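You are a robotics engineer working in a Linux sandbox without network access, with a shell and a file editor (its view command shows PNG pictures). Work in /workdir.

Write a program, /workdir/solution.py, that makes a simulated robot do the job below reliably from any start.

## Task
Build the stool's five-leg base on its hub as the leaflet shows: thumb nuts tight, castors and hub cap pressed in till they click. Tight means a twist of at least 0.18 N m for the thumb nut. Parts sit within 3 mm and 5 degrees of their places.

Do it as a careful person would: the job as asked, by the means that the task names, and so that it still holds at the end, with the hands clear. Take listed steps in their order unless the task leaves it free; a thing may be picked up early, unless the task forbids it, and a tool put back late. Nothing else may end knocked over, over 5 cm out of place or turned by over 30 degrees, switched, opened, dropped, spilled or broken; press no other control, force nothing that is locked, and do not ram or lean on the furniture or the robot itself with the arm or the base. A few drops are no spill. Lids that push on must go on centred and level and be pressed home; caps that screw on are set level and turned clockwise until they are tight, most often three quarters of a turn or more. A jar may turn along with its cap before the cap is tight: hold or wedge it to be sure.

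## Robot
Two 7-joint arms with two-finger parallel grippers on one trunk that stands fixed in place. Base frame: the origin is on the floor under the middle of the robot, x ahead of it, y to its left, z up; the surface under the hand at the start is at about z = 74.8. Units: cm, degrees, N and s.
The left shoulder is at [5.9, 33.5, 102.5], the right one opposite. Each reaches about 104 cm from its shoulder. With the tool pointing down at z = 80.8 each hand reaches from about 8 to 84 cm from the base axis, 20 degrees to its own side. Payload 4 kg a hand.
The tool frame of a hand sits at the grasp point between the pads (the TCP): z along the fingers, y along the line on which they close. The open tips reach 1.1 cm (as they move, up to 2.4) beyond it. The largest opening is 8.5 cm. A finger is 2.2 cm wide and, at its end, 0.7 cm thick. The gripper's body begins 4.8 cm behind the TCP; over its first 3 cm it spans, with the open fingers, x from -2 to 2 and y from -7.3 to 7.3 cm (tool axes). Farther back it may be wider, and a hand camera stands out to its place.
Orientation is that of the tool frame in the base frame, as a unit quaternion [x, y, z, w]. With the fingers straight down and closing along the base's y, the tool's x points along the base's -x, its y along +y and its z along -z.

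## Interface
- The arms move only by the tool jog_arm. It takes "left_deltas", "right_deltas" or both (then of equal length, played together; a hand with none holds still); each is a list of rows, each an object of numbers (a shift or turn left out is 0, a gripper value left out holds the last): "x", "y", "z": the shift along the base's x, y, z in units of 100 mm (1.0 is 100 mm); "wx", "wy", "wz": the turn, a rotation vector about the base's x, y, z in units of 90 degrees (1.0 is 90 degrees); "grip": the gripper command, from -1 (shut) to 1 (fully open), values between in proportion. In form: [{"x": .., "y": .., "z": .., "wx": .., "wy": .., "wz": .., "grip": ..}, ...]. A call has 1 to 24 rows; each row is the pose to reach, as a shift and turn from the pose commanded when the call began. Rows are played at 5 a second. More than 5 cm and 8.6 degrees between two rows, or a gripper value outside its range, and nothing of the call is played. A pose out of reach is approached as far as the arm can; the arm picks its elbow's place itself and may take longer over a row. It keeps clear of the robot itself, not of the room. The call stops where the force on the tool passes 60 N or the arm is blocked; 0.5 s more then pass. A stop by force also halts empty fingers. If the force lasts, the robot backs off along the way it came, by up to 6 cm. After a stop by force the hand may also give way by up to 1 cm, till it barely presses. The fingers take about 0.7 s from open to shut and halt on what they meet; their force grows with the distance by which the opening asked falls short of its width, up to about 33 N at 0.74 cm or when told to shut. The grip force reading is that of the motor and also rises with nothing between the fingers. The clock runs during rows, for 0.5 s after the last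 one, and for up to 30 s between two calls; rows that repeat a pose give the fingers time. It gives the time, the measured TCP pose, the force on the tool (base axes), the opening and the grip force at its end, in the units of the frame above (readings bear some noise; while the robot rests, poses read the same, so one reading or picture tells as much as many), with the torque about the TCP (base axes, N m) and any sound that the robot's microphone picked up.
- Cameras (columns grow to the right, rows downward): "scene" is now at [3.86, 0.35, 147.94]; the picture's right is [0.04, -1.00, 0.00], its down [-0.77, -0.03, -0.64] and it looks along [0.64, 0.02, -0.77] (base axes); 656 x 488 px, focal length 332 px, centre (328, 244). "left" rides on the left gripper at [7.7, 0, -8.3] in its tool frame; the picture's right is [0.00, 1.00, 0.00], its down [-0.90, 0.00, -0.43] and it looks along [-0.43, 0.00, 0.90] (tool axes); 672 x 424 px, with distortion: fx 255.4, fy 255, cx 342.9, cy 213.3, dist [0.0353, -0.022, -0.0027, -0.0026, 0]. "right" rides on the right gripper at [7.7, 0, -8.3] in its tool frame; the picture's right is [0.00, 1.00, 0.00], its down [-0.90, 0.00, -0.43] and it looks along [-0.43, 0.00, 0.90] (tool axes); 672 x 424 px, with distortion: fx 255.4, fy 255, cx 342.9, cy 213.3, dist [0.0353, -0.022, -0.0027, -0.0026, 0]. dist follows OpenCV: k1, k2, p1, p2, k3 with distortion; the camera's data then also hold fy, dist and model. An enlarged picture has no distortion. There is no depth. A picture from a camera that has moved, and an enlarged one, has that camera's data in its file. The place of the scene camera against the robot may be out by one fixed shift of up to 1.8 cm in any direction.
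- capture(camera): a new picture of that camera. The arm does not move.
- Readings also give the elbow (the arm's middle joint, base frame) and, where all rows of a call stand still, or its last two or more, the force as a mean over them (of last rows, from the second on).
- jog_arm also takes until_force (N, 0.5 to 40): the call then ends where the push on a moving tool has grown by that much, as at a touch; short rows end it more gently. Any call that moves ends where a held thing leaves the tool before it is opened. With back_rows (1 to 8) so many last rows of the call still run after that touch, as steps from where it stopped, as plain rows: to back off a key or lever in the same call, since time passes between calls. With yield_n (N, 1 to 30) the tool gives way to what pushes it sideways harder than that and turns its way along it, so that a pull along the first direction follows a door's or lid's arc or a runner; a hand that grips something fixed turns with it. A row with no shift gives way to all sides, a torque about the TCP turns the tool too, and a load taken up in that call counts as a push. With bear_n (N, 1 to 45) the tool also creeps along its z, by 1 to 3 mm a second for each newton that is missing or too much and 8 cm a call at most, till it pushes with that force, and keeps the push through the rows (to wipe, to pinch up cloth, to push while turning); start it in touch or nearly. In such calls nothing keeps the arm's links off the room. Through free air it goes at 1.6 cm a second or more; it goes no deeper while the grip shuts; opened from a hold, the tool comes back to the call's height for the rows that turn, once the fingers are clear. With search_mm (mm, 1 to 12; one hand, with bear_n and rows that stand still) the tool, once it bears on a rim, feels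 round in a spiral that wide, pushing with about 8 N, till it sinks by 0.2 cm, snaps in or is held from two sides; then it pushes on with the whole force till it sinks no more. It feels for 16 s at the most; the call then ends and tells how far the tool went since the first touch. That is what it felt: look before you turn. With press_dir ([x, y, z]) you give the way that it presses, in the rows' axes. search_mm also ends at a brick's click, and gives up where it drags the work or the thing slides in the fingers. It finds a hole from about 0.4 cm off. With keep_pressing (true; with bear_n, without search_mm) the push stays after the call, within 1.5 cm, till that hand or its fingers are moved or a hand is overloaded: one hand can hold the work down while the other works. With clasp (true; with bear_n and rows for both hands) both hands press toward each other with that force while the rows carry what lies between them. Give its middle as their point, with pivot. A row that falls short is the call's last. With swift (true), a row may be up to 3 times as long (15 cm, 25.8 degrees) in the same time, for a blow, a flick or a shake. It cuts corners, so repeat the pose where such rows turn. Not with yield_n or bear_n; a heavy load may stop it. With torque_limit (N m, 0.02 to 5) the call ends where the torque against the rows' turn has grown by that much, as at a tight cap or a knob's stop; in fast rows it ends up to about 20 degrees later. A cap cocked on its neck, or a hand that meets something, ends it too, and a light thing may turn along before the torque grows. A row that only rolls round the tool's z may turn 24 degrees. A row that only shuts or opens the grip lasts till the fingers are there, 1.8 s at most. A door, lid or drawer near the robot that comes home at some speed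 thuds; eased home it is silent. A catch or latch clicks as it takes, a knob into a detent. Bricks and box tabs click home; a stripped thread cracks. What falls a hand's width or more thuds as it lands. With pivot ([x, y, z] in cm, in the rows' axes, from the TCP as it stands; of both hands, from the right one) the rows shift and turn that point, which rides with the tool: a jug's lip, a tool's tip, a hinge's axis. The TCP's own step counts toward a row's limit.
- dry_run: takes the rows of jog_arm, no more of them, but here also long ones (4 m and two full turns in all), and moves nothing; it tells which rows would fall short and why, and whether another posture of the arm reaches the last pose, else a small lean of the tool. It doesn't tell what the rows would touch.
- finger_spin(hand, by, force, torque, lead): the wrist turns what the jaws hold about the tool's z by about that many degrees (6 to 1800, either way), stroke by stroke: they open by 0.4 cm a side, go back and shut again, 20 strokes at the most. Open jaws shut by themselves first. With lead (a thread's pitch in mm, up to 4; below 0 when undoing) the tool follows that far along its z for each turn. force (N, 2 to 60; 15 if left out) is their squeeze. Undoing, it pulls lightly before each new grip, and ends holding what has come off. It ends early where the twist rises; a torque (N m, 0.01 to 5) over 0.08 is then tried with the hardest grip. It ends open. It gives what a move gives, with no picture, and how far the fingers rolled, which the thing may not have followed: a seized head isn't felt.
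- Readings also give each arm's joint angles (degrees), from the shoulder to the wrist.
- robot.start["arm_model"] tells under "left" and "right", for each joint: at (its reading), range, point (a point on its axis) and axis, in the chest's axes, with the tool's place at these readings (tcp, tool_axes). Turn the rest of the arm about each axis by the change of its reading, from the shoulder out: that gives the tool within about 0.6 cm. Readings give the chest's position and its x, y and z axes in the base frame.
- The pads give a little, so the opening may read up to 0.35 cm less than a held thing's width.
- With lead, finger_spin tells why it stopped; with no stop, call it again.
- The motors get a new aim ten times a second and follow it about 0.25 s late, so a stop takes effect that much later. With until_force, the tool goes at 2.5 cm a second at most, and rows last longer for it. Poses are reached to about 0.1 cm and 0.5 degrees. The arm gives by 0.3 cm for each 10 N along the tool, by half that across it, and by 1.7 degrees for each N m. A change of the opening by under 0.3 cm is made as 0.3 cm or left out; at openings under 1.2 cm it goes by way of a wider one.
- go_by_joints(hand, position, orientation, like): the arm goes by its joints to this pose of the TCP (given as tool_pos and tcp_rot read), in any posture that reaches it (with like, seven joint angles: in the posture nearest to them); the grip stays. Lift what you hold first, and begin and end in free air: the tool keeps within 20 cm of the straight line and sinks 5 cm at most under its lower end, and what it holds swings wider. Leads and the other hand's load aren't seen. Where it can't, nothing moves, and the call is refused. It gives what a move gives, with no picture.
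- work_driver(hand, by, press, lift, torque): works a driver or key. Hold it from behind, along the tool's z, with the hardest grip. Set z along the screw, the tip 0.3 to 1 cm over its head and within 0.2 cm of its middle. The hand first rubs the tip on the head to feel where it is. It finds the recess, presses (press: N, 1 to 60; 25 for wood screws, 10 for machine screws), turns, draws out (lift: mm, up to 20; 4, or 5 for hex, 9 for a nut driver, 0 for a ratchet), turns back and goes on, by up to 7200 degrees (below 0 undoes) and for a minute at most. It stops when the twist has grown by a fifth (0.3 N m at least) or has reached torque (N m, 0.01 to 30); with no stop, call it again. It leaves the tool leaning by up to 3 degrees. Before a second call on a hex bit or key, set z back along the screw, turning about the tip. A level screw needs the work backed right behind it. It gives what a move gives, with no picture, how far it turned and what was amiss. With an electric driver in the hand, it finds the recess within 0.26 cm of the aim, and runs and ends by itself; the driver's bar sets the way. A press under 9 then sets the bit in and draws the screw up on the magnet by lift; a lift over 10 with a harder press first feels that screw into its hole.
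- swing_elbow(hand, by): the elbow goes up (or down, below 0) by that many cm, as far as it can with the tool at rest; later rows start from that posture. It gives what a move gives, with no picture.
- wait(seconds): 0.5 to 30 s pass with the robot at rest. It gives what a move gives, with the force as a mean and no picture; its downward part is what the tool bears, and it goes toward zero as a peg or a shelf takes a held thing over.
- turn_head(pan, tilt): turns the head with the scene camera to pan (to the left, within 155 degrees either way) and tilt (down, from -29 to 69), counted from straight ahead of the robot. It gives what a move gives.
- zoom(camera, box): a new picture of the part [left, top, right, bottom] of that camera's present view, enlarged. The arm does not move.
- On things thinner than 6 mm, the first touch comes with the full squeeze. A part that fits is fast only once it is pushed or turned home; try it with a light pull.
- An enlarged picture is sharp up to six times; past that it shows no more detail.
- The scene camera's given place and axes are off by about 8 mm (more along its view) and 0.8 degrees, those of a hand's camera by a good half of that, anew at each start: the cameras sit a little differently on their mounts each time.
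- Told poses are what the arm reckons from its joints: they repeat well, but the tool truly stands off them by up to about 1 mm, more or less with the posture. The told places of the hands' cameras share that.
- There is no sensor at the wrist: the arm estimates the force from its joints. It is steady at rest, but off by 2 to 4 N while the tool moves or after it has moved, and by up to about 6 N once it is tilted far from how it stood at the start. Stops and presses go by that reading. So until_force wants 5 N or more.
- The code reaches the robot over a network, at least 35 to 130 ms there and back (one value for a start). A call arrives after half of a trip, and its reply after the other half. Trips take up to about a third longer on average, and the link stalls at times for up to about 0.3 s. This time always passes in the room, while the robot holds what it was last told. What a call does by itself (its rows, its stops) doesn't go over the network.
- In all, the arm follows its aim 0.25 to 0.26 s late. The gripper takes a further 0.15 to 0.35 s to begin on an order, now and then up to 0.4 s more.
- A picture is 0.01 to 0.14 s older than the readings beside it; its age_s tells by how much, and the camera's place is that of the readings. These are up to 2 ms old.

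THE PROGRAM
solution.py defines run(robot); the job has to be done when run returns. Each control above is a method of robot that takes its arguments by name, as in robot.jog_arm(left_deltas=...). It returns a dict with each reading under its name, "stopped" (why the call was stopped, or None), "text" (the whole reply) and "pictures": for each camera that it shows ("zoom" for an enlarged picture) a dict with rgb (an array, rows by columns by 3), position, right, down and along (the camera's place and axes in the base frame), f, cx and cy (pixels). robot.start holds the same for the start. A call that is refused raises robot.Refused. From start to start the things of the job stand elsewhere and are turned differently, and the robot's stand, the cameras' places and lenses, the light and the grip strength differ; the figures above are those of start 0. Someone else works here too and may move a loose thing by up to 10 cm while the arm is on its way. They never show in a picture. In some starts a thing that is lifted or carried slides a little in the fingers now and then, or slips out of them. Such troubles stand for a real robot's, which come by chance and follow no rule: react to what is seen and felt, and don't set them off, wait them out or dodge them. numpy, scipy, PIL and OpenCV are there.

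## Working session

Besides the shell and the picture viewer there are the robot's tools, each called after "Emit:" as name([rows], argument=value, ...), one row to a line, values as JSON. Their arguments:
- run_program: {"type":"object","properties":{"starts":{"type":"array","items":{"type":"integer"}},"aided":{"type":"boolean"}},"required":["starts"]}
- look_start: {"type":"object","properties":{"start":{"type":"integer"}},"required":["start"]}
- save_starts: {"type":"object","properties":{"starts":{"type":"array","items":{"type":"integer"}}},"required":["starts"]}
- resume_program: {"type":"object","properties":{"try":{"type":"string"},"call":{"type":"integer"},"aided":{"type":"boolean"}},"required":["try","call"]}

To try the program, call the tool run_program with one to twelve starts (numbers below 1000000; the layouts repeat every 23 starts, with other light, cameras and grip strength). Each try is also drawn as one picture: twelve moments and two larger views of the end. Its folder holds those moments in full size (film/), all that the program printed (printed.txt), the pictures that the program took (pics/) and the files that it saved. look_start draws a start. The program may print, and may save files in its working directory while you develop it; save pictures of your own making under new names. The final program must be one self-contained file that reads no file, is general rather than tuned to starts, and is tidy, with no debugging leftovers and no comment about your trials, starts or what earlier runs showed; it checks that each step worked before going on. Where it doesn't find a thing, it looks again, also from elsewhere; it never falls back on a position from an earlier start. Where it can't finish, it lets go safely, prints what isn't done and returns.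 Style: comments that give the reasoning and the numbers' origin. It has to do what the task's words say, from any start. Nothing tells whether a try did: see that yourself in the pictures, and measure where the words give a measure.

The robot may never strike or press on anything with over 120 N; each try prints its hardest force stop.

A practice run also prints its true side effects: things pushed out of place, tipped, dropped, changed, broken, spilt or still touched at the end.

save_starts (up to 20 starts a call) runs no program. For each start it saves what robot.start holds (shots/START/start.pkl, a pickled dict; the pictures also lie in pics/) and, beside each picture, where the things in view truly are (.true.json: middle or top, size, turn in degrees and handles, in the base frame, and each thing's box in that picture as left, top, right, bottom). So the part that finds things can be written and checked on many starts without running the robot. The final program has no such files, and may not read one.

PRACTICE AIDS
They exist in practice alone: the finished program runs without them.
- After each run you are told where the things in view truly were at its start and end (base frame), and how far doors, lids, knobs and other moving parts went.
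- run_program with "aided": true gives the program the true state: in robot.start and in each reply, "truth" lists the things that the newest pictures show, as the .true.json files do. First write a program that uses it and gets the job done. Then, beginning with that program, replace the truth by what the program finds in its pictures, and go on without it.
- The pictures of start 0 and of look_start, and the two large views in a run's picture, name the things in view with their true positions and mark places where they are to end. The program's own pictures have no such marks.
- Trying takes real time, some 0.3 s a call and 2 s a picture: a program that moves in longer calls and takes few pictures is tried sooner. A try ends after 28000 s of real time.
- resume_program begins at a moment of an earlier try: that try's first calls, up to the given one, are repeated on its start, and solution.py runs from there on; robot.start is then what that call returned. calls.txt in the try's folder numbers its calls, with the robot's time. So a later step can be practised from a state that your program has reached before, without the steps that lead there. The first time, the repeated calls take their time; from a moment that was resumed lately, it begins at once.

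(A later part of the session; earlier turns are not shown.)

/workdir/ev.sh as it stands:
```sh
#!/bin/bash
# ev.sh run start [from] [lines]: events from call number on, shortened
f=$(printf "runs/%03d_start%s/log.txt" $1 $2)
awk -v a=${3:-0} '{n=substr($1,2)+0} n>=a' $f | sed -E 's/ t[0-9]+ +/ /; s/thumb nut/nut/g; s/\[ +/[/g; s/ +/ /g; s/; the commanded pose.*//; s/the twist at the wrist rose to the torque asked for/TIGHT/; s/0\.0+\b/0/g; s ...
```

```bash
cd /workdir; cat dev/z_log.py; cat dev/lab.py; cat tmp/ed.py; cat tmp/t10.py; cat tmp/t6.py
```

```text
# ======================= development logging (not part of the solution) =======================
import pickle as _pk, time as _tm, traceback as _tb, sys as _sys
np.set_printoptions(precision=2, suppress=True, linewidth=200)
_LOG = open('log.txt', 'w', buffering=1); _CALLS = open('calls.log', 'w', buffering=1)
_D = dict(n=0, job=None, truth=None, t0=_tm.time(), clock=0)
def _log(*a): print('#%d t%.0f' % (_D['n'], _D['clock']), *a, file=_LOG)
_print = print
def print(*a, **k):
    if 'file' not in k: _log('PRINT', *a)
    _print(*a, **k)
def _wrap(cls, name, before=None, after=None):
    f = getattr(cls, name)
    def g(self, *a, **k):
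        c = before(self, *a, **k) if before else None
        r = f(self, *a, **k)
        if after: after(self, r, c, *a, **k)
        return r
    setattr(cls, name, g)
def _after_call(self, r, c, control, **k):
    _D['n'] += 1; _D['clock'] = r.get('clock', _D['clock'])
    if r.get('truth'): _D['truth'] = r['truth']
    h = k.get('hand') or next((x[:-7] for x in k if x.endswith('_deltas')), None)
    opt = {a: b for a, b in k.items() if not a.endswith('_deltas') and a not in ('hand', 'box')}
    rows = k.get(str(h) + '_deltas')
    s = '%d t%.0f %s %s %s %s' % (_D['n'], _D['clock'], control, h or '', len(rows) if rows else '', opt or '')
    if rows and 'grip' in rows[0]: s += ' grip %.1f' % ((rows[0]['grip'] + 1) * 4.25)
    if h and h + '_tool_pos' in r: s += ' p%s F%s T%s w%s q%s' % (r[h + '_tool_pos'], r[h + '_force'], r[h + '_torque'], r[h + '_grip_width'], np.round(r[h + '_joint angles']).astype(int).tolist())
    ex = {a: b for a, b in r.items() if not a.startswith(('left_', 'right_', 'chest', 'head', 'stopped')) and 'allow' not in a and a not in ('text', 'pictures', 'clock', 'truth')}
    print(s, r.get('stopped') or '', ex or '', file=_CALLS)
    if r.get('heard'): _log('   heard', r['heard'])
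    if any('short' in a for a in r): _log('   short', [b for a, b in r.items() if 'short' in a][0][-170:])
    if r.get('stopped') and 'until_force' not in k and control != 'finger_spin': _log('   stopped', r['stopped'][:150], {a: b for a, b in ex.items() if 'went' in a})
    if control == 'finger_spin': _log('   spin', r.get('fingers rolled'), r.get('stopped'))
_wrap(Link, 'call', after=_after_call)
def _state():
    j = _D['job']
    return dict(things=[(t.kind.name, t.pose.copy(), t.fixed, t.trust) for t in j.scene.things], table=j.scene.table, h=j.scene.table_height)
def _after_pic(self, p, c, camera, boxes, **known):
    tiles = [dict(s, rgb=cv2.imencode('.png', s['rgb'])[1]) for s, _ in p.tiles]
    arm = next((a for a in _D['job'].arms if a.name == camera.name), None)
    p.tag = _D['n']
    _pk.dump(dict(_state(), tiles=tiles, cam=camera.name, mount=camera.mount, offset=known.get('offset', np.zeros(3)).copy(), tool=arm and arm.tool, opening=arm and arm.opening, truth=_D['truth']), open('look%04d.pkl' % _D['n'], 'wb'))
_wrap(Link, 'picture', after=_after_pic)
def _desc(t): return '%s%s/%.0f e%.2f' % (t.kind.name, t.centre.round(1), angle_between(t.pose[:3, 2], EZ), t.trust)
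def _mv(m): return '%s %s -> %s%s c%.1f w%.1f+%.1f lean %.0f/%.0f' % (m.arm.name, _desc(m.thing), m.spot.base.kind.name if m.spot.base else 'free', m.spot.pose[:3, 3].round(0), m.cost, m.width, m.spare, lean_of(m.pick), lean_of(m.spot.pose @ m.hold))
_wrap(Job, '__init__', after=lambda s, r, c, robot: _D.update(job=s))
_wrap(Job, 'inspect', before=lambda s, m: _log('inspect', _mv(m)))
_wrap(Job, 'transfer', before=lambda s, m: _log('TRANSFER', _mv(m)))
_wrap(Job, 'look_everywhere', before=lambda s: _log('look everywhere; missing', [k.name for k in s.scene.missing(PARTS)]))
_wrap(Job, 'take', after=lambda s, r, c, m: None if r and abs(m.arm.opening - m.width) < .2 else _log('   take', r, m.arm.opening))
_wrap(Job, 'calibrate', after=lambda s, r, c, arm, first: _log('calibrated', arm.name, step_of(arm.camera.mount), arm.offset, step_of(s.scene.all(STAND)[0].pose)))
_wrap(Job, 'read_table', after=lambda s, r, c, p: _log('table', len(s.scene.things), [_desc(t) for t in s.scene.things if t.edges < .4 or t.kind in FIXTURES]))
def _tr(kind, T):
    names = {LEG: 'stool leg', RING: 'clamp ring', NUT: 'thumb nut', CASTOR: 'stool castor', CAP: 'hub cap'}
    c = carried(T, {LEG: (6.25, 0, 1.2), CASTOR: (0, 0, -1.4), NUT: (0, 0, 1.2), RING: (0, 0, .6), CAP: (0, 0, .9)}[kind])
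    L = [t for t in _D['truth'] or [] if t['name'] == names[kind]]
    if not L: return ''
    t = min(L, key=lambda t: np.linalg.norm(c - t['centre']))
    return 'true%s/%s' % ((np.array(t['centre']) - c).round(2), t['tilt'])
def _after_sight(s, r, c, arm, thing, hold, spot):
    _log('   in hand', step_of(inverse(r[0]) @ hold), 'goal', (r[1] - spot.pose)[:3, 3], _tr(thing.kind, thing.pose))
_wrap(Job, 'sight_in', after=_after_sight)
_wrap(Job, 'lower', after=lambda s, r, c, arm, kind, hold, goal, spot: _log('   lower', r, step_of(inverse(goal) @ arm.tool @ inverse(hold)), 'F', arm.reading('force')))
def _after_sits(s, r, c, p, thing, goal, length, degrees):
    T = fit(s.scene, [p], thing, goal, leeway((0.2, 0.2, 0.3), 3), (0.6, 0.4, 0.25, 0.15, 0.1))
    _log('   sits' if degrees < 12 else '   between', r, 'e%.2f' % np.divide(*edge_evidence(s.scene, p, thing, T)), carried(T - goal, thing.kind.shape.middle), '%.1f' % turned_apart(thing.kind, T, goal), _tr(thing.kind, goal))
    if r and degrees < 12: _D['idle'] = 0
_wrap(Job, 'lift', after=lambda s, r, c, arm, h: r or _log('   lift stuck', arm.reading('force')))
_wrap(Job, 'sits_at', after=_after_sits)
_wrap(Job, 'study', before=lambda s, arm, t: _log('   study', _desc(t)))
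class _Abort(Exception): pass
def _before_step(s):
    _D['idle'] = _D.get('idle', -20) + 1
    if _D["idle"] > 45: raise _Abort()
_wrap(Job, 'step', before=_before_step)
def _before_refresh(s, p, c, r): return [(t.kind, t.pose.copy(), t.centre) for t in s.loose()], _tm.process_time()
def _after_refresh(s, r, c, p, centre, radius):
    old, t0 = c; out = []
    for t in s.loose():
        d = [np.linalg.norm(t.centre - x) for k, T, x in old if k is t.kind]
        if (not d or min(d) > .6) and len(old) > 0: out.append('new ' + _desc(t))
    for k, T, x in old:
        if not any(np.linalg.norm(t.centre - x) < .6 for t in s.loose(k)): out.append('gone %s%s' % (k.name, x.round(1)))
    if out or _tm.process_time() - t0 > 8: _log('   refresh %.0fs' % (_tm.process_time() - t0), '; '.join(out))
_wrap(Scene, 'refresh', before=_before_refresh, after=_after_refresh)
_run = run
def run(robot):
    try: _run(robot)
    except _Abort: _log('ABORT')
    except BaseException:
        _log('CRASH', _tb.format_exc()); raise
    finally: _log('end real %.0f s' % (_tm.time() - _D['t0']))
import sys,glob,pickle,time,json
sys.path.insert(0,'/workdir')
from mont import mont
for f in sorted(glob.glob('/workdir/dev/p[0-9][0-9]_*.py')): exec(compile(open(f).read(),f,'exec'))
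np.set_printoptions(precision=2,suppress=True,linewidth=170)
def load(run,start='*'):
    S=pickle.load(open(sorted(glob.glob(f'/workdir/runs/{run:03d}_start{start}'))[0]+'/shots.pkl','rb'))
    return {s['tag']:s for s in S}
def overlay(scene,pic,tile=0,things=None,grip=False,scale=1,bright=1):
    im=np.clip(pic.tiles[tile][1]*pic.balance*bright,0,255).astype(np.uint8)
    im=cv2.resize(im,None,fx=scale,fy=scale,interpolation=cv2.INTER_CUBIC)
    B=[(t.kind.shape,t.pose) for t in (scene.things if things is None else things)]+([pic.gripper] if grip and pic.gripper else [])
    for sh,T in B:
        if sh is (pic.gripper or [0])[0]: P=sh.edge_points[sh.cast(carried(inverse(T),pic.eye),sh.edge_points-carried(inverse(T),pic.eye))[0]>.99]
        else: P=sh.outline(carried(inverse(T),pic.eye),2000)[0]
        for u in (pic.pixels(pic.slopes(carried(T,P)),tile)*scale-.5): cv2.circle(im,(int(u[0]*16),int(u[1]*16)),8,(255,0,255),-1,cv2.LINE_AA,4)
    return im
def top(scene,pic,c=(60,0),half=(36,70),size=.1,things=None):
    x,y=np.meshgrid(np.arange(half[0],-half[0],-size)+c[0],np.arange(half[1],-half[1],-size)+c[1],indexing='ij')
    z=scene.table_height+1.5
    im=np.clip(pic.colours(np.stack([x,y,0*x+z],-1))[0],0,255).astype(np.uint8)
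    def px(P):
        P=pic.eye+(P-pic.eye)*((z-pic.eye[2])/(P[:,2:]-pic.eye[2])); return np.c_[(half[1]+c[1]-P[:,1])/size,(half[0]+c[0]-P[:,0])/size]
    for t in (scene.things if things is None else things):
        sh=t.kind.shape
        for u in px(carried(t.pose,sh.outline(carried(inverse(t.pose),pic.eye),2000)[0])): cv2.circle(im,(int(u[0]*16),int(u[1]*16)),6,(255,0,255),-1,cv2.LINE_AA,4)
    cv2.polylines(im,[px(np.c_[scene.table,[scene.table_height]*4]).astype(np.int32)],True,(255,255,0))
    return im
def head(s):
    S=load(10 if s in(3,8,9) else 11,s); pic=Picture(Camera('scene'),S['full'])
    for t in S:
        if t[0]=='t' and t!='truth': pic.add(S[t])
    tr=S['truth']['truth']
    while isinstance(tr,dict): tr=tr.get('things') or tr.get('scene')
    return S,pic,tr

def tpose(t):
    return np.array(t['centre'])
NAMES={'stool leg':LEG,'clamp ring':RING,'thumb nut':NUT,'stool castor':CASTOR,'hub cap':CAP}
def tcentre(th):
    return carried(th.pose,{LEG:(6.25,0,1.2),CASTOR:(0,0,-1.4),NUT:(0,0,1.2),RING:(0,0,.6),CAP:(0,0,.9)}[th.kind])
def survey0(s):
    S,pic,tr=head(s); sc=Scene()
    pic.set_balance(sc); sc.find_table(pic); pic.set_balance(sc)
    sc.search(pic,FIXTURES,(60,0),75); pic.set_balance(sc)
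    sc.refresh(pic,np.array([60.,0,75]),65)
    return S,pic,tr,sc
def compare(sc,tr,tol=.6,ttol=8,align=True):
    pairs=[]; out=[]
    for t in tr:
        k=NAMES.get(t['name']); L=sc.all(k)
        if not L: out.append('MISSING '+t['name']); continue
        th=min(L,key=lambda th:np.linalg.norm(tcentre(th)-t['centre'])); pairs.append((t,th,tcentre(th)-t['centre']))
    D=np.array([p[2] for p in pairs]); A=np.array([[1,*p[0]['centre'][:2]] for p in pairs])
    if align:
        w=(np.linalg.norm(D-np.median(D,0),axis=1)<1.5)*1.
        for _ in range(4):
            R=D-A@np.linalg.lstsq(A*w[:,None],D*w[:,None],rcond=None)[0]; w=1/(1+(np.linalg.norm(R,axis=1)/.3)**2)
        D=R
    for (t,th,_),d in zip(pairs,D):
        tilt=angle_between(th.pose[:3,2],EZ); dy=wrapped(heading(th.pose[:3,0])-t['yaw']) if th.kind is LEG else 0
        if np.linalg.norm(d)>tol or abs(tilt-t['tilt'])>ttol or abs(dy)>4: out.append('%s@%s d%s tilt %.0f/%d dy %.0f c%.1f e%.2f'%(th.kind.name,t['centre'],d.round(1),tilt,t['tilt'],dy,th.colour,th.edges))
    return out

KINDS={k.name:k for k in FIXTURES+PARTS}
def look(run,start,n):
    fs=sorted(glob.glob(f'/workdir/runs/{run:03d}_start{start}/look*.pkl')); f=min(fs,key=lambda f:abs(int(f[-8:-4])-n))
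    d=pickle.load(open(f,'rb')); sc=Scene(); sc.table,sc.table_height=d['table'],d['h']
    for name,T,fixed,e in d['things']:
        t=Thing(KINDS[name],T); t.fixed=fixed; t.edges=t.trust=e; sc.things.append(t)
    sc.ground=Heights(sc,[t for t in sc.things if t.fixed])
    tiles=[dict(s,rgb=cv2.imdecode(s['rgb'],1)) for s in d['tiles']]
    cam=Camera(d['cam']); cam.mount=d['mount']
    pic=Picture(cam,tiles[0],d['offset'],(gripper_shape(round(d['opening'],1)),d['tool']) if d['tool'] is not None else None)
    for s in tiles[1:]: pic.add(s)
    pic.set_balance(sc)
    if d['tool'] is None: pic.set_balance(sc)
    return sc,pic,d
def desc(t): return 'None' if t is None else '%s%s/%.0f s%.1f c%.2f e%.2f'%(t.kind.name,t.centre.round(1),angle_between(t.pose[:3,2],EZ),t.score,t.colour,t.edges)
def near(sc,kind,p): return min(sc.all(kind),key=lambda t:np.linalg.norm(t.centre[:len(p)]-p))
def show(ims,cols=2,name='a',width=560):
    ims=[cv2.resize(i,(width,int(i.shape[0]*width/i.shape[1])),interpolation=cv2.INTER_AREA) for i in ims]
    h=max(i.shape[0] for i in ims); ims=[np.pad(i,((0,h-i.shape[0]),(0,0),(0,0))) for i in ims]
    while len(ims)%cols: ims.append(0*ims[0])
    cv2.imwrite(f'/workdir/tmp/{name}.png',np.vstack([np.hstack(ims[k:k+cols]) for k in range(0,len(ims),cols)])[...,::-1])
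import re,sys
def sub(f,a,b,count=1):
    p='/workdir/dev/'+f; s=open(p).read()
    assert s.count(a)>=1,('not found',f,a[:80])
    assert count==0 or s.count(a)==count,('ambiguous',s.count(a),a[:80])
    open(p,'w').write(s.replace(a,b))
def fn(f,name,new):
    """replace a def (method or function) by name"""
    p='/workdir/dev/'+f; s=open(p).read()
    ms=list(re.finditer(r'^( *)def %s\(.*\n(?:(?:\1 +.*)?\n)*?(?=\n*(?:^ {0,%s}\S|\Z))'%(name,4 if new.startswith('    ') or not new else 0),s,re.M))
    assert len(ms)==1,(name,len(ms))
    m=ms[0]; open(p,'w').write(s[:m.start()]+(new.rstrip('\n')+'\n' if new else '')+s[m.end()+(0 if new else 1):])
# play the planner through on random layouts:  t10.py first last [drops]
import os; os.environ['OPENBLAS_NUM_THREADS']='1'
exec(open('/workdir/dev/lab.py').read())
cv2.setNumThreads(1)
KN=KINDS
class L: readings={}
def put(arm,T):
    L.readings[arm.name+'_tool_pos']=T[:3,3].tolist(); L.readings[arm.name+'_tcp_rot']=Rotation.from_matrix(T[:3,:3]).as_quat()
SV=[pickle.load(open(f'/workdir/tmp/sv{s}.pkl','rb')) for s in range(12)]
POOL=collections.defaultdict(list)
for things,table,bal in SV:
    H=[T for n,T,e in things if n=='hub'][0]
    for n,T,e in things: POOL[n].append((carried(T,KN[n].shape.middle)[:2]-H[:2,3],heading(T[:3,0])))
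def place(sc,kind,xy,att,H):
    """rest the part level there, or None"""
    T=pose((*xy,0))@pose(-carried(att,kind.shape.middle)*(1,1,0))@att
    P=carried(T,kind.shape.edge_points); r=H.rise(P,0); up=r.max()
    low=P[:,2]<P[:,2].min()+.12
    if up+P[:,2].min()>sc.table_height+1.7 or (r[low]>up-.15).mean()<(.15 if kind is RING else .8) or H.rise(P,.2).max()>up+.05 or H.loose.rise(P+(0,0,up),.6).max()>0.2: return None
    return shift(z=up)@T
def layout(seed):
    rng=np.random.default_rng(seed); sc=Scene(); sc.table_height=74.
    hub=np.array([rng.uniform(45,63),rng.uniform(-8,15)])
    sc.table=np.array([(-22,-60),(50,-60),(50,60),(-22,60.)])+hub
    sc.things=[Thing(STAND,pose((*hub,77.6))),Thing(KIT,pose((*(hub+(.2,-24.5)),74))),Thing(LEAFLET,pose((*(hub+(rng.uniform(24,26),rng.uniform(-5,3))),74)))]
    for kind in (RING,LEG,CASTOR,CAP,NUT):
        for i in range(kind.count):
            H=Heights(sc,sc.things)
            for k in range(999):
                xy,yaw=POOL[kind.name][rng.integers(len(POOL[kind.name]))]
                xy=hub+xy+rng.normal(0,1 if kind is RING else 2,2)
                att=turn(EZ,yaw+rng.normal(0,8) if kind is LEG else rng.uniform(0,360))@(turn(EX,rng.choice([90,-90])) if kind is CASTOR else np.eye(4))
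                T=place(sc,kind,xy,att,H)
                if T is not None and sc.within_table(xy)>4 and min(np.hypot(xy[0]-5.9,abs(xy[1])-33.5),np.hypot(*xy))<80: break
            else: raise Exception(kind.name)
            sc.things.append(Thing(kind,T))
    return sc,rng
def drop(sc,t,rng,at):
    H=Heights(sc,[x for x in sc.things if x is not t]); kind=t.kind
    for k in range(300):
        rest={LEG:[EZ,-EZ,EY,-EY],RING:[EZ],NUT:[EZ,-EZ,(.88,0,.47)],CASTOR:[EY,-EY,(-0.735,0,0.678)],CAP:[EZ,-EZ]}[kind]
        att=turn(EZ,rng.uniform(0,360))@swing(np.array(rest[rng.integers(len(rest))],float),EZ)
        T=place(sc,kind,at[:2]+rng.normal(0,3+k/50,2),att,H)
        if T is not None: t.pose=T; return
def one(s):
    sc,rng=layout(s)
    arms=[Arm(L,'left'),Arm(L,'right')]
    for a in arms: put(a,a.parking)
    P=Planner(sc,arms); out=[]; T0=time.time()
    for i in range(70):
        kind=next((k for k in PARTS if P.seats(k)),None)
        if kind is None: break
        t0=time.time(); m=P.next_move(kind)
        if m is None or i==69:
            out.append('STUCK '+kind.name+' hub %s'%sc.all(STAND)[0].centre.round()); pickle.dump(([(t.kind.name,t.pose,t.fixed) for t in sc.things],sc.table),open(f'/workdir/tmp/stuck{s}.pkl','wb')); break
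        G=m.spot.pose@m.hold
        out.append('%-9s %s %s/%.0f->%s %s c%.1f sp%.1f w%.1f lean %.0f/%.0f t%.1f'%(m.thing.kind.name,m.arm.name[0],m.thing.centre[:2].round(),angle_between(m.thing.pose[:3,2],EZ),m.spot.pose[:2,3].round(),m.spot.base.kind.name if m.spot.base else '-',m.cost,m.spare,m.width,lean_of(m.pick),lean_of(G),time.time()-t0))
        if rng.random()<DROP:
            drop(sc,m.thing,rng,m.thing.centre if rng.random()<.7 else m.spot.pose[:3,3]); out[-1]+=' DROP'
        else:
            m.thing.pose=m.spot.pose; m.thing.fixed=is_seat(m.spot)
            if not m.spot.base and m.thing.kind.tilt(m.thing.pose)>3:
                k=m.thing.kind; T=k.levelled(m.thing.pose); m.thing.pose=shift(z=carried(m.thing.pose,k.shape.corners)[:,2].min()-carried(T,k.shape.corners)[:,2].min())@T
        for a in arms: put(a,a.parking)
        put(m.arm,G@shift(z=-8))
    return s,out,time.time()-T0
def stuck(s):
    things,table=pickle.load(open(f'/workdir/tmp/stuck{s}.pkl','rb')); sc=Scene(); sc.table_height=74.; sc.table=table
    for n,T,f in things: sc.things.append(Thing(KN[n],T)); sc.things[-1].fixed=f
    arms=[Arm(L,'left'),Arm(L,'right')]
    for a in arms: put(a,a.parking)
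    return sc,Planner(sc,arms)
def hmap(sc):
    H=Heights(sc,sc.things); c=H.cell(sc.all(STAND)[0].centre).astype(int)
    im=H.top[c[1]-290:c[1]+240,c[0]-120:c[0]+180].T[::-1,::-1]
    return cv2.applyColorMap(np.clip((im-73)*22,0,255).astype(np.uint8),cv2.COLORMAP_TURBO)[...,::-1]
DROP=float(os.environ.get('DROP',0))
if __name__=='__main__' and len(sys.argv)>2:
    from multiprocessing import Pool
    seeds=range(int(sys.argv[2]),int(sys.argv[3])) if len(sys.argv)==4 and int(sys.argv[3])>int(sys.argv[2]) else [int(a) for a in sys.argv[2:]]
    for s,out,t in Pool(2).imap(one,seeds):
        print(s,len(out),'moves %.0fs'%t,flush=True)
        for o in out:
            if sys.argv[1]=='v' or 'STUCK' in o or float(o.split(' c')[-1].split()[0])>float(sys.argv[1]): print('   ',o)
import os; os.environ['OPENBLAS_NUM_THREADS']='1'
exec(open('/workdir/dev/lab.py').read())
cv2.setNumThreads(1)
def one(s):
    t0=time.time(); S,pic,tr,sc=survey0(s)
    fx=' '.join('%s %s %.0f c%.1f e%.2f'%(t.kind.name,t.pose[:2,3].round(0),heading(t.pose[:3,0]),t.colour,t.edges) for t in sc.things if t.fixed)
    pickle.dump(([(t.kind.name,t.pose,t.edges) for t in sc.things],sc.table,pic.balance),open(f'tmp/sv{s}.pkl','wb'))
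    mont([top(sc,pic,c=(65,0),half=(40,65))],f'tmp/top{s}.png',1,1)
    return f'{s} t{time.time()-t0:.0f} n{len(sc.loose())} '+fx+''.join('\n     '+o for o in compare(sc,tr))
from multiprocessing import Pool
for r in Pool(2).imap(one,[int(a) for a in sys.argv[1:]] or range(12)): print(r)
```

```bash
cd /workdir; ls runs | tail -12; ls runs/018_start13 | head -5; ./ev.sh 18 13 0 400 170 | grep -n -v "^#[0-9]* *\(in hand\|between\|lower\|spin\|heard\)" | tail -110 | cut -c1-170
```

```text
017_start6
017_start7
017_start8
018_start12
018_start13
018_start14
018_start15
018_start16
018_start17
018_start18
018_start19
018_start20
calls.log
calls.txt
film
film.png
log.txt
1:#14 table 20 ['hub[42.3 -5.8 78.3]/0 e0.16', 'kit[42.9 -39.6 76.1]/0 e0.30', 'leaflet[76.9 -6.2 87.7]/0 e0.29']
2:#36 calibrated left [0.2 -0.24 -0.08 0.09 0.29 0.23] [0 0 0.] [40.03 -5.54 77.65 0 0 -0.27]
3:#61 calibrated right [-0.06 -0.24 0.04 -0.3 -0.44 0.58] [-0.06 -0.09 0.08] [40.03 -5.54 77.65 0 0 -0.27]
4:#61 table 20 ['hub[41.5 -5.5 77.8]/0 e0.16', 'kit[41.5 -38.4 75.7]/0 e0.42', 'leaflet[75.6 -6.9 87.3]/0 e0.48']
5:#66 inspect right nut[27.2 -25.9 75.3]/0 e0.43 -> free[54. -21. 74.] c1.3 w2.6+2.0 lean 15/15
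6:#71 TRANSFER right nut[27.3 -26. 75.3]/0 e0.81 -> free[54. -21. 74.] c-0.2 w2.6+2.0 lean 15/15
10:#90 inspect right castor[27.6 -20.9 76.5]/73 e0.67 -> kit[40 -30 80.] c5.4 w4.3+2.0 lean 9/64
11:#96 TRANSFER right castor[27.6 -20.9 76.5]/73 e0.73 -> kit[40 -30 80.] c3.9 w4.3+2.0 lean 9/64
15:#114 inspect right castor[52.8 -34.4 77. ]/90 e0.42 -> kit[47. -30 80.] c5.5 w4.4+2.0 lean 30/61
16:#120 TRANSFER right castor[52.8 -34.4 77. ]/90 e0.88 -> kit[47. -30 80.] c4.0 w4.4+2.0 lean 30/61
20:#140 inspect right castor[46.2 -14.3 77.4]/90 e0.39 -> kit[55. -31. 80.] c5.1 w4.8+2.0 lean 30/60
21:#141 short row 11, 12 (row 11: joint 6, 7 at its end (1 is at the shoulder); short by 0.4 cm and 34.0 degrees; another posture of the arm reaches the last pose)
22:#142 inspect right castor[46.2 -14.3 77.4]/90 e0.39 -> kit[55. -30 80.] c5.6 w4.4+2.0 lean 30/61
23:#143 short row 12 (row 12: joint 6, 7 at its end (1 is at the shoulder); short by 0.5 cm and 37.0 degrees; another posture of the arm reaches the last pose)
24:#144 inspect right castor[46.2 -14.3 77.4]/90 e0.39 -> kit[55. -30 80.] c5.6 w4.3+2.0 lean 30/64
25:#150 TRANSFER right castor[46.1 -14.2 77.4]/90 e0.56 -> kit[55. -30 80.] c4.1 w4.3+2.0 lean 30/64
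29:#169 inspect right leg[32.1 18.8 75.3]/0 e0.48 -> hub[36. -2. 78.] c0.2 w3.0+2.0 lean 0/0
30:#175 TRANSFER right leg[32. 18.8 75.3]/0 e0.90 -> hub[36. -2. 78.] c-1.3 w3.0+2.0 lean 0/0
34:#195 sits True e0.71 [-0.08 -0.05 0.04] 0.4 
35:#195 inspect right leg[39.7 20.3 75.3]/0 e0.94 -> hub[36. -9. 78.] c0.3 w3.0+2.0 lean 0/0
36:#201 TRANSFER right leg[39.7 20.3 75.3]/0 e0.90 -> hub[36. -9. 78.] c-1.2 w3.0+2.0 lean 0/0
40:#220 sits True e0.79 [0.02 0.01 0.06] 0.4 
41:#220 inspect right leg[54.6 13.1 75.3]/0 e0.47 -> hub[42. -1. 78.] c0.5 w2.9+2.0 lean 0/0
42:#226 TRANSFER right leg[54.5 13.1 75.3]/0 e0.92 -> hub[42. -1. 78.] c-1.0 w2.9+2.0 lean 0/0
46:#245 sits True e0.83 [0.02 0 0.09] 0.4 
47:#245 inspect right leg[32. 37.7 75.3]/0 e0.48 -> hub[45. -6. 78.] c1.3 w3.0+2.0 lean 15/15
48:#250 TRANSFER right leg[31.9 37.7 75.3]/0 e0.94 -> hub[45. -6. 78.] c-0.2 w3.0+2.0 lean 15/15
52:#269 sits True e0.84 [0 -0.01 0.09] 0.3 
53:#269 inspect left leg[60.2 28.5 75.3]/0 e0.45 -> hub[42. -10 78.] c3.8 w3.2+2.0 lean 15/15
54:#277 TRANSFER left leg[60.1 28.6 75.3]/0 e0.92 -> hub[42. -10 78.] c1.5 w3.2+2.0 lean 15/15
58:#296 sits True e0.85 [0.01 -0.01 0.07] 0.7 
59:#296 inspect right clamp ring[34.7 -42.2 76.3]/7 e0.29 -> hub[40 -6. 80.] c2.8 w5.7+2.0 lean 7/0
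60:#304 study clamp ring[35.1 -42.4 76.3]/0 e0.49
61:#307 inspect right clamp ring[35.2 -42.3 76.3]/0 e0.57 -> hub[40 -6. 80.] c0.6 w5.7+2.0 lean 0/0
62:#311 TRANSFER right clamp ring[35. -42.3 76.2]/6 e0.64 -> hub[40 -6. 80.] c0.2 w5.7+2.0 lean 6/0
66:#329 sits True e0.68 [-0.07 0.03 -0.01] 0.3 
67:#329 inspect right nut[56.7 -12.5 75.3]/0 e0.81 -> hub[45. -6. 80.] c0.1 w2.6+2.0 lean 0/0
68:#334 TRANSFER right nut[56.7 -12.5 75.3]/0 e0.78 -> hub[45. -6. 80.] c-1.0 w2.6+2.0 lean 0/0
75:#354 sits True e0.79 [0 -0.03 0.08] 0.3 
76:#354 inspect right nut[53.7 -21.2 75.3]/0 e0.82 -> hub[42. -10 80.] c0.2 w2.6+2.0 lean 0/0
77:#356 short row 6, 7 (row 6: joint 7 at its end (1 is at the shoulder); short by 0.7 cm and 39.0 degrees; another posture of the arm reaches the last pose)
78:#357 short row 6 (row 6: joint 7 at its end (1 is at the shoulder); short by 0.7 cm and 39.0 degrees; another posture of the arm reaches the last pose)
79:#357 inspect right nut[53.7 -21.2 75.3]/0 e0.82 -> hub[42. -10 80.] c0.2 w2.6+2.0 lean 0/0
80:#359 short row 5, 6, 7, 8 (row 5: joint 7 at its end (1 is at the shoulder); short by 0.4 cm and 38.0 degrees; another posture of the arm reaches the last pose)
81:#360 short row 5, 6 (row 5: joint 7 at its end (1 is at the shoulder); short by 0.4 cm and 38.0 degrees; another posture of the arm reaches the last pose)
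82:#360 inspect right nut[53.7 -21.2 75.3]/0 e0.82 -> hub[42. -10 80.] c0.2 w2.6+2.0 lean 0/0
83:#366 TRANSFER right nut[53.8 -21.3 75.3]/0 e0.79 -> hub[42. -10 80.] c-1.3 w2.6+2.0 lean 0/0
86:#381 stopped stopped in row 1 (right hand): it sank and bears again, or is held from two sides
91:#388 sits True e0.79 [0.02 -0.05 -0.01] 0 
92:#388 inspect right nut[50.8 -53.7 75.3]/0 e0.46 -> hub[36. -9. 80.] c0.5 w2.6+2.0 lean 0/0
93:#393 TRANSFER right nut[51. -53.6 75.3]/0 e0.79 -> hub[36. -9. 80.] c-1.0 w2.6+2.0 lean 0/0
100:#414 sits True e0.78 [0.06 -0.02 0.02] 0.4 
101:#414 inspect right nut[72. -38.9 75.3]/0 e0.45 -> hub[42. -1. 80.] c0.5 w2.6+2.0 lean 0/0
102:#420 TRANSFER right nut[72. -38.6 75.3]/0 e0.76 -> hub[42. -1. 80.] c-1.0 w2.6+2.0 lean 0/0
109:#441 sits True e0.80 [0.04 -0.02 0.01] 0.6 
110:#441 inspect right castor[47.3 -29.5 78.7]/3 e0.78 -> kit[48. -29. 80.] c0.1 w4.4+2.0 lean 3/0
111:#446 TRANSFER right castor[47.4 -29.6 78.7]/3 e0.77 -> kit[47. -30 80.] c-2.9 w4.4+2.0 lean 3/0
115:#465 TRANSFER right castor[47.4 -29.6 78.7]/3 e0.75 -> kit[47. -30 80.] c-2.9 w4.4+2.0 lean 3/0
119:#485 TRANSFER right castor[47.4 -29.7 78.7]/3 e0.75 -> kit[47. -30 80.] c-2.9 w4.4+2.0 lean 3/0
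123:#505 TRANSFER right castor[47.4 -29.7 78.7]/3 e0.75 -> kit[47. -30 80.] c-2.9 w4.4+2.0 lean 3/0
127:#525 TRANSFER right castor[47.4 -29.7 78.7]/3 e0.75 -> kit[47. -30 80.] c-2.9 w4.4+2.0 lean 3/0
131:#544 TRANSFER right castor[47.4 -29.6 78.7]/3 e0.75 -> kit[47. -30 80.] c-2.9 w4.4+2.0 lean 3/0
135:#564 TRANSFER right castor[47.4 -29.7 78.7]/3 e0.75 -> kit[47. -30 80.] c-2.9 w4.4+2.0 lean 3/0
139:#583 TRANSFER right castor[47.4 -29.6 78.7]/3 e0.74 -> kit[47. -30 80.] c-2.9 w4.4+2.0 lean 3/0
143:#602 TRANSFER right castor[47.4 -29.6 78.7]/3 e0.75 -> kit[47. -30 80.] c-2.9 w4.4+2.0 lean 3/0
147:#621 TRANSFER right castor[47.4 -29.6 78.7]/3 e0.75 -> kit[47. -30 80.] c-2.9 w4.4+2.0 lean 3/0
151:#640 TRANSFER right castor[47.4 -29.6 78.7]/3 e0.75 -> kit[47. -30 80.] c-2.9 w4.4+2.0 lean 3/0
155:#659 TRANSFER right castor[47.4 -29.7 78.7]/3 e0.74 -> kit[47. -30 80.] c-2.9 w4.4+2.0 lean 3/0
159:#678 TRANSFER right castor[47.4 -29.7 78.7]/3 e0.75 -> kit[47. -30 80.] c-2.9 w4.4+2.0 lean 3/0
163:#697 TRANSFER right castor[47.4 -29.7 78.7]/3 e0.74 -> kit[47. -30 80.] c-2.9 w4.4+2.0 lean 3/0
167:#716 TRANSFER right castor[47.4 -29.7 78.7]/3 e0.74 -> kit[47. -30 80.] c-2.9 w4.4+2.0 lean 3/0
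171:#735 TRANSFER right castor[47.4 -29.6 78.7]/3 e0.74 -> kit[47. -30 80.] c-2.9 w4.4+2.0 lean 3/0
175:#754 TRANSFER right castor[47.4 -29.6 78.7]/3 e0.74 -> kit[47. -30 80.] c-2.9 w4.4+2.0 lean 3/0
179:#773 TRANSFER right castor[47.4 -29.7 78.7]/3 e0.75 -> kit[47. -30 80.] c-2.9 w4.4+2.0 lean 3/0
183:#792 TRANSFER right castor[47.4 -29.6 78.7]/3 e0.73 -> kit[47. -30 80.] c-2.9 w4.4+2.0 lean 3/0
187:#811 TRANSFER right castor[47.4 -29.6 78.7]/3 e0.75 -> kit[47. -30 80.] c-2.9 w4.4+2.0 lean 3/0
191:#830 TRANSFER right castor[47.4 -29.6 78.7]/3 e0.74 -> kit[47. -30 80.] c-2.9 w4.4+2.0 lean 3/0
195:#849 TRANSFER right castor[47.4 -29.7 78.7]/3 e0.75 -> kit[47. -30 80.] c-2.9 w4.4+2.0 lean 3/0
199:#868 TRANSFER right castor[47.4 -29.6 78.7]/3 e0.73 -> kit[47. -30 80.] c-2.9 w4.4+2.0 lean 3/0
202:#884 stopped stopped in row 1 (right hand): it sank and bears again, or is held from two sides
204:#889 TRANSFER right castor[47.3 -29.7 78.7]/3 e0.77 -> kit[47. -30 80.] c-2.9 w4.4+2.0 lean 3/0
208:#908 TRANSFER right castor[47.4 -29.6 78.7]/3 e0.76 -> kit[47. -30 80.] c-2.9 w4.4+2.0 lean 3/0
212:#927 TRANSFER right castor[47.4 -29.7 78.7]/3 e0.74 -> kit[47. -30 80.] c-2.9 w4.4+2.0 lean 3/0
216:#946 TRANSFER right castor[47.4 -29.6 78.7]/3 e0.76 -> kit[47. -30 80.] c-2.9 w4.4+2.0 lean 3/0
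220:#965 TRANSFER right castor[47.4 -29.7 78.7]/3 e0.74 -> kit[47. -30 80.] c-2.9 w4.4+2.0 lean 3/0
224:#983 TRANSFER right castor[47.4 -29.7 78.7]/3 e0.74 -> kit[47. -30 80.] c-2.9 w4.4+2.0 lean 3/0
228:#1002 TRANSFER right castor[47.4 -29.7 78.7]/3 e0.76 -> kit[47. -30 80.] c-2.9 w4.4+2.0 lean 3/0
232:#1021 TRANSFER right castor[47.4 -29.7 78.7]/3 e0.76 -> kit[47. -30 80.] c-2.9 w4.4+2.0 lean 3/0
236:#1040 TRANSFER right castor[47.4 -29.7 78.7]/3 e0.76 -> kit[47. -30 80.] c-2.9 w4.4+2.0 lean 3/0
240:#1059 TRANSFER right castor[47.4 -29.7 78.7]/3 e0.75 -> kit[47. -30 80.] c-2.9 w4.4+2.0 lean 3/0
244:#1078 TRANSFER right castor[47.4 -29.7 78.7]/3 e0.75 -> kit[47. -30 80.] c-2.9 w4.4+2.0 lean 3/0
248:#1097 TRANSFER right castor[47.4 -29.7 78.7]/3 e0.75 -> kit[47. -30 80.] c-2.9 w4.4+2.0 lean 3/0
252:#1116 TRANSFER right castor[47.4 -29.7 78.7]/3 e0.77 -> kit[47. -30 80.] c-2.9 w4.4+2.0 lean 3/0
256:#1135 TRANSFER right castor[47.4 -29.7 78.7]/3 e0.76 -> kit[47. -30 80.] c-2.9 w4.4+2.0 lean 3/0
260:#1154 TRANSFER right castor[47.4 -29.7 78.7]/3 e0.75 -> kit[47. -30 80.] c-2.9 w4.4+2.0 lean 3/0
264:#1173 TRANSFER right castor[47.4 -29.6 78.7]/3 e0.76 -> kit[47. -30 80.] c-2.9 w4.4+2.0 lean 3/0
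268:#1192 TRANSFER right castor[47.4 -29.7 78.7]/3 e0.75 -> kit[47. -30 80.] c-2.9 w4.4+2.0 lean 3/0
272:#1211 TRANSFER right castor[47.4 -29.6 78.7]/3 e0.74 -> kit[47. -30 80.] c-2.9 w4.4+2.0 lean 3/0
276:#1231 TRANSFER right castor[47.4 -29.6 78.7]/3 e0.75 -> kit[47. -30 80.] c-2.9 w4.4+2.0 lean 3/0
280:#1250 TRANSFER right castor[47.4 -29.7 78.7]/3 e0.73 -> kit[47. -30 80.] c-2.9 w4.4+2.0 lean 3/0
284:#1269 TRANSFER right castor[47.4 -29.6 78.7]/3 e0.75 -> kit[47. -30 80.] c-2.9 w4.4+2.0 lean 3/0
288:#1288 ABORT
289:#1288 end real 2561 s
```

```bash
cd /workdir; ./ev.sh 18 19 0 600 170 | grep -v "^#[0-9]* *\(between\|spin\|sits True\)" | awk '/clamp ring.*-> hub/{f=1} f' | grep -v "nut\[" | sed -n '1,95p' | cut -c1-150
```

```text
#542 inspect left clamp ring[46.3 -20.4 76.3]/0 e0.30 -> hub[55. 15. 80.] c0.5 w5.7+2.0 lean 0/0
#547 TRANSFER left clamp ring[46.4 -20.4 76.3]/0 e0.67 -> hub[55. 15. 80.] c-0.9 w5.7+2.0 lean 0/0
#558 in hand [-0.05 -0.02 0.08 0.24 -0.77 -0.21] goal [0.07 0.01 -0.01] 
#561 lower True [0.02 0.03 -0.02 -0.01 0.11 0.08] F [0.2, 0.6, -2.6]
#583 in hand [-0.03 0.03 -0.03 0.06 0 0 ] goal [0.03 -0.05 0.01] 
#586 lower True [0.04 0.01 0.6 0.02 -0.09 0.08] F [0.6, -0.1, 0.3]
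#608 in hand [0.01 -0.02 0.02 -0.03 0.34 0 ] goal [0.02 0.05 0.01] 
#611 lower True [0.04 0.07 0.56 -0.06 0.1 -0.23] F [0.8, 1.3, 0.8]
#638 in hand [0 -0.02 -0.05 -0.02 -0.47 0 ] goal [-0.05 -0.01 0 ] 
#641 lower True [0.1 -0.04 0.66 -0.34 0.07 -0.12] F [0, 0.6, 2.0]
#663 in hand [0.03 -0.04 0.01 -0.03 -0.27 0 ] goal [0 0 0.] 
#666 lower True [-0.03 -0.06 0.01 -0.27 0 -0.1 ] F [-0.4, 1.7, 1.6]
#691 in hand [-0.04 -0.04 -0.02 -0.11 0.13 0 ] goal [-0.02 -0.01 0 ] 
#694 lower True [-0.04 0.06 0.62 0.06 0.03 -0.1 ] F [0.2, 0.7, 0.5]
#716 in hand [0 0.01 0.01 0.04 -0.06 0.1 ] goal [0 0 0.] 
#719 lower True [-0.03 0.07 0.02 0.23 0.1 0.09] F [0, 0.6, 1.0]
#739 in hand [-0.05 -0.02 0.01 -0.02 0.07 0 ] goal [-0.02 0.04 0 ] 
#742 lower True [0.1 -0.01 0.65 -0.02 -0.07 0 ] F [0.1, 0.9, 0.9]
#748 inspect left castor[43. -9. 78.8]/3 e0.65 -> leg[39. 3. 83.] c0.1 w4.4+2.0 lean 3/0
#753 TRANSFER left castor[42.9 -9. 78.8]/3 e0.78 -> leg[39. 3. 83.] c-1.4 w4.4+2.0 lean 3/0
#754 short row 11 (row 11: joint 6, 7 at its end (1 is at the shoulder); short by 0.3 cm and 41.0 degrees; another posture of the arm reaches the last
#755 TRANSFER left castor[42.9 -9. 78.8]/3 e0.78 -> leg[39. 26. 83.] c-1.1 w4.4+2.0 lean 3/0
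#766 in hand [-0.07 0 -0.06 0.12 -0.31 -0.17] goal [-0.11 -0.01 0 ] 
#769 lower True [-0.02 0.04 0.23 -0.26 0.13 0.14] F [0.6, -0.7, 0.5]
#770 heard snap
#775 inspect left castor[73.9 28.7 76.3]/90 e0.68 -> kit[48. -9. 80.] c3.7 w4.8+2.0 lean 45/45
#780 TRANSFER left castor[73.8 28.7 76.3]/90 e0.86 -> kit[48. -9. 80.] c2.2 w4.8+2.0 lean 45/45
#793 in hand [-0.01 0.07 -0.03 0.32 -0.59 0.97] goal [-0.09 -0.09 -0.03] 
#796 lower True [-0.03 -0.07 -0.02 0.13 0.2 -0.02] F [-0.1, 2.0, 3.9]
#800 inspect left castor[47.7 -8.8 78.8]/3 e0.82 -> leg[61. 33. 83.] c0.8 w4.4+2.0 lean 3/0
#807 TRANSFER left castor[47.8 -8.7 78.8]/3 e0.70 -> leg[61. 33. 83.] c-0.7 w4.4+2.0 lean 3/0
#819 in hand [0.05 0.1 0.03 -0.14 0.02 0.93] goal [0 -0.03 0 ] 
#822 lower True [-0.01 0.02 0.19 -0.34 -0.06 0.3 ] F [0.3, 0.4, 0.8]
#823 heard snap
#828 inspect right castor[71.2 -1.4 76.3]/90 e0.76 -> kit[62. -9. 80.] c4.5 w4.8+2.0 lean 45/45
#836 TRANSFER right castor[71.3 -1.3 76.3]/90 e0.85 -> kit[62. -9. 80.] c1.4 w4.8+2.0 lean 45/45
#837 short row 11 (row 11: joint 7 at its end (1 is at the shoulder); short by 0.3 cm and 24.0 degrees; another posture of the arm reaches the last po
#838 TRANSFER right castor[71.3 -1.3 76.3]/90 e0.85 -> kit[62. -10 80.] c1.4 w4.8+2.0 lean 45/45
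#850 in hand [-0.03 0.03 -0.08 -0.11 -0.13 0.89] goal [0.04 0.01 0 ] 
#853 lower True [-0.02 0.07 -0.01 0.19 0.05 0.06] F [-0.6, 1.3, -0.3]
#857 inspect right castor[62.4 -10.3 78.8]/3 e0.59 -> leg[61. -4. 83.] c0.1 w4.4+2.0 lean 3/0
#858 short row 12 (row 12: joint 7 at its end (1 is at the shoulder); short by 0.2 cm and 54.0 degrees; another posture of the arm reaches the last po
#859 inspect right castor[62.4 -10.3 78.8]/3 e0.59 -> leg[39. 3. 83.] c0.3 w4.4+2.0 lean 3/0
#865 TRANSFER right castor[62.3 -10.3 78.8]/3 e0.80 -> leg[39. 3. 83.] c-1.2 w4.4+2.0 lean 3/0
#876 in hand [0.09 -0.02 0.05 -0.1 -0.14 0.09] goal [0 -0.04 0 ] 
#879 lower True [-0.05 0.01 0.2 -0.09 0.04 -0.45] F [0.7, -0.1, 0.9]
#880 heard snap
#885 inspect right castor[82.6 -18. 76.3]/90 e0.39 -> free[69. -25. 77.] c7.8 w4.8+2.0 lean 30/30
#890 TRANSFER right castor[82.3 -17.8 76.3]/90 e0.81 -> free[69. -25. 77.] c6.3 w4.8+2.0 lean 30/30
#902 in hand [0.03 0.05 0.03 0.12 0.27 1.43] goal [0 0 0.] 
#905 lower True [0.13 0.11 -0.01 -0.09 0.22 0.11] F [3.2, 0.1, 3.1]
#909 inspect right castor[68.7 -23.7 77.1]/90 e0.80 -> kit[51. -9. 80.] c4.0 w4.8+2.0 lean 45/45
#910 short row 7, 8, 9 (row 7: joint 4 at its end (1 is at the shoulder); short by 2.1 cm and 142.0 degrees; another posture of the arm reaches the la
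#911 inspect right castor[68.7 -23.7 77.1]/90 e0.80 -> kit[42. -8. 80.] c4.3 w4.8+2.0 lean 45/45
#918 TRANSFER right castor[68.7 -23.8 77.1]/90 e0.82 -> kit[42. -8. 80.] c2.8 w4.8+2.0 lean 45/45
#931 in hand [0.1 -0.02 -0.02 0.12 0.19 -0.41] goal [-0.11 -0.01 -0.02] 
#934 lower True [-0.02 -0.08 0.03 -0.15 -0.12 -0.11] F [1.2, 1.6, 0.2]
#938 inspect right castor[42.2 -8.3 78.8]/3 e0.91 -> leg[61. -4. 83.] c1.0 w4.4+2.0 lean 3/0
#940 short row 11, 12 (row 11: joint 7 at its end (1 is at the shoulder); short by 0.6 cm and 51.0 degrees; another posture of the arm reaches the las
#941 inspect left castor[42.2 -8.3 78.8]/3 e0.91 -> leg[61. -4. 83.] c2.1 w4.4+2.0 lean 3/0
#951 TRANSFER left castor[42.4 -8.3 78.8]/3 e0.86 -> leg[61. -4. 83.] c-0.2 w4.4+2.0 lean 3/0
#963 in hand [-0.14 -0.01 -0.02 -0.19 0 -0.44] goal [0.09 0 0.01] 
#966 lower True [0.11 0.03 0.25 0.38 -0.01 0.35] F [0.3, 0.8, 0.4]
#967 heard snap
#972 inspect right castor[51.3 -4.2 76.6]/86 e0.71 -> free[67. -24. 77.] c12.6 w4.3+1.3 lean 49/30
#981 study castor[51.3 -4.2 76.6]/86 e0.71
#986 inspect right castor[51.4 -4.2 76.6]/88 e0.77 -> free[67. -23. 77.] c15.3 w4.3+0.6 lean 49/30
#993 study castor[51.4 -4.2 76.6]/88 e0.77
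#998 inspect right castor[51.3 -4.2 76.6]/88 e0.75 -> free[67. -23. 77.] c19.4 w4.3+0.6 lean 49/30
#1004 study castor[51.3 -4.2 76.6]/88 e0.75
#1009 inspect right castor[51.3 -4.2 76.6]/88 e0.76 -> free[67. -23. 77.] c23.4 w4.3+0.6 lean 49/30
#1015 study castor[51.3 -4.2 76.6]/88 e0.76
#1020 PRINT there is no way to go on with the castor
#1021 look everywhere; missing []
#1031 table 20 ['hub[56.5 14.6 77.9]/0 e0.20', 'kit[56.7 -18.2 75.7]/0 e0.39', 'leaflet[90.5 17.9 87.3]/0 e0.49']
#1031 inspect right castor[51.4 -4.2 76.6]/88 e0.77 -> free[67. -23. 77.] c17.0 w4.3+0.6 lean 49/30
#1037 study castor[51.4 -4.2 76.6]/88 e0.77
#1042 inspect right castor[51.3 -4.2 76.5]/88 e0.77 -> free[67. -23. 77.] c19.4 w4.3+0.6 lean 49/30
#1048 study castor[51.3 -4.2 76.5]/88 e0.77
#1053 inspect right castor[51.4 -4.2 76.6]/88 e0.78 -> free[67. -23. 77.] c23.4 w4.3+0.6 lean 49/30
#1059 study castor[51.4 -4.2 76.6]/88 e0.78
#1064 PRINT there is no way to go on with the castor
#1065 look everywhere; missing []
#1075 table 20 ['hub[56.5 14.6 77.9]/0 e0.20', 'kit[56.7 -18.2 75.7]/0 e0.39', 'leaflet[90.5 17.9 87.3]/0 e0.49']
#1075 inspect right castor[51.4 -4.2 76.6]/88 e0.74 -> free[67. -23. 77.] c17.0 w4.3+0.6 lean 49/30
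#1081 study castor[51.4 -4.2 76.6]/88 e0.74
#1086 inspect right castor[51.3 -4.2 76.5]/88 e0.80 -> free[67. -23. 77.] c19.4 w4.3+0.6 lean 49/30
#1092 study castor[51.3 -4.2 76.5]/88 e0.80
#1097 inspect right castor[51.4 -4.2 76.6]/88 e0.79 -> free[67. -23. 77.] c23.3 w4.3+0.6 lean 49/30
#1103 study castor[51.4 -4.2 76.6]/88 e0.79
#1108 PRINT there is no way to go on with the castor
#1109 look everywhere; missing []
#1119 table 20 ['hub[56.5 14.6 77.9]/0 e0.20', 'kit[56.7 -18.2 75.7]/0 e0.39', 'leaflet[90.5 17.9 87.3]/0 e0.49']
#1119 inspect right castor[51.4 -4.2 76.6]/88 e0.77 -> free[67. -23. 77.] c17.0 w4.3+0.6 lean 49/30
#1125 study castor[51.4 -4.2 76.6]/88 e0.77
```

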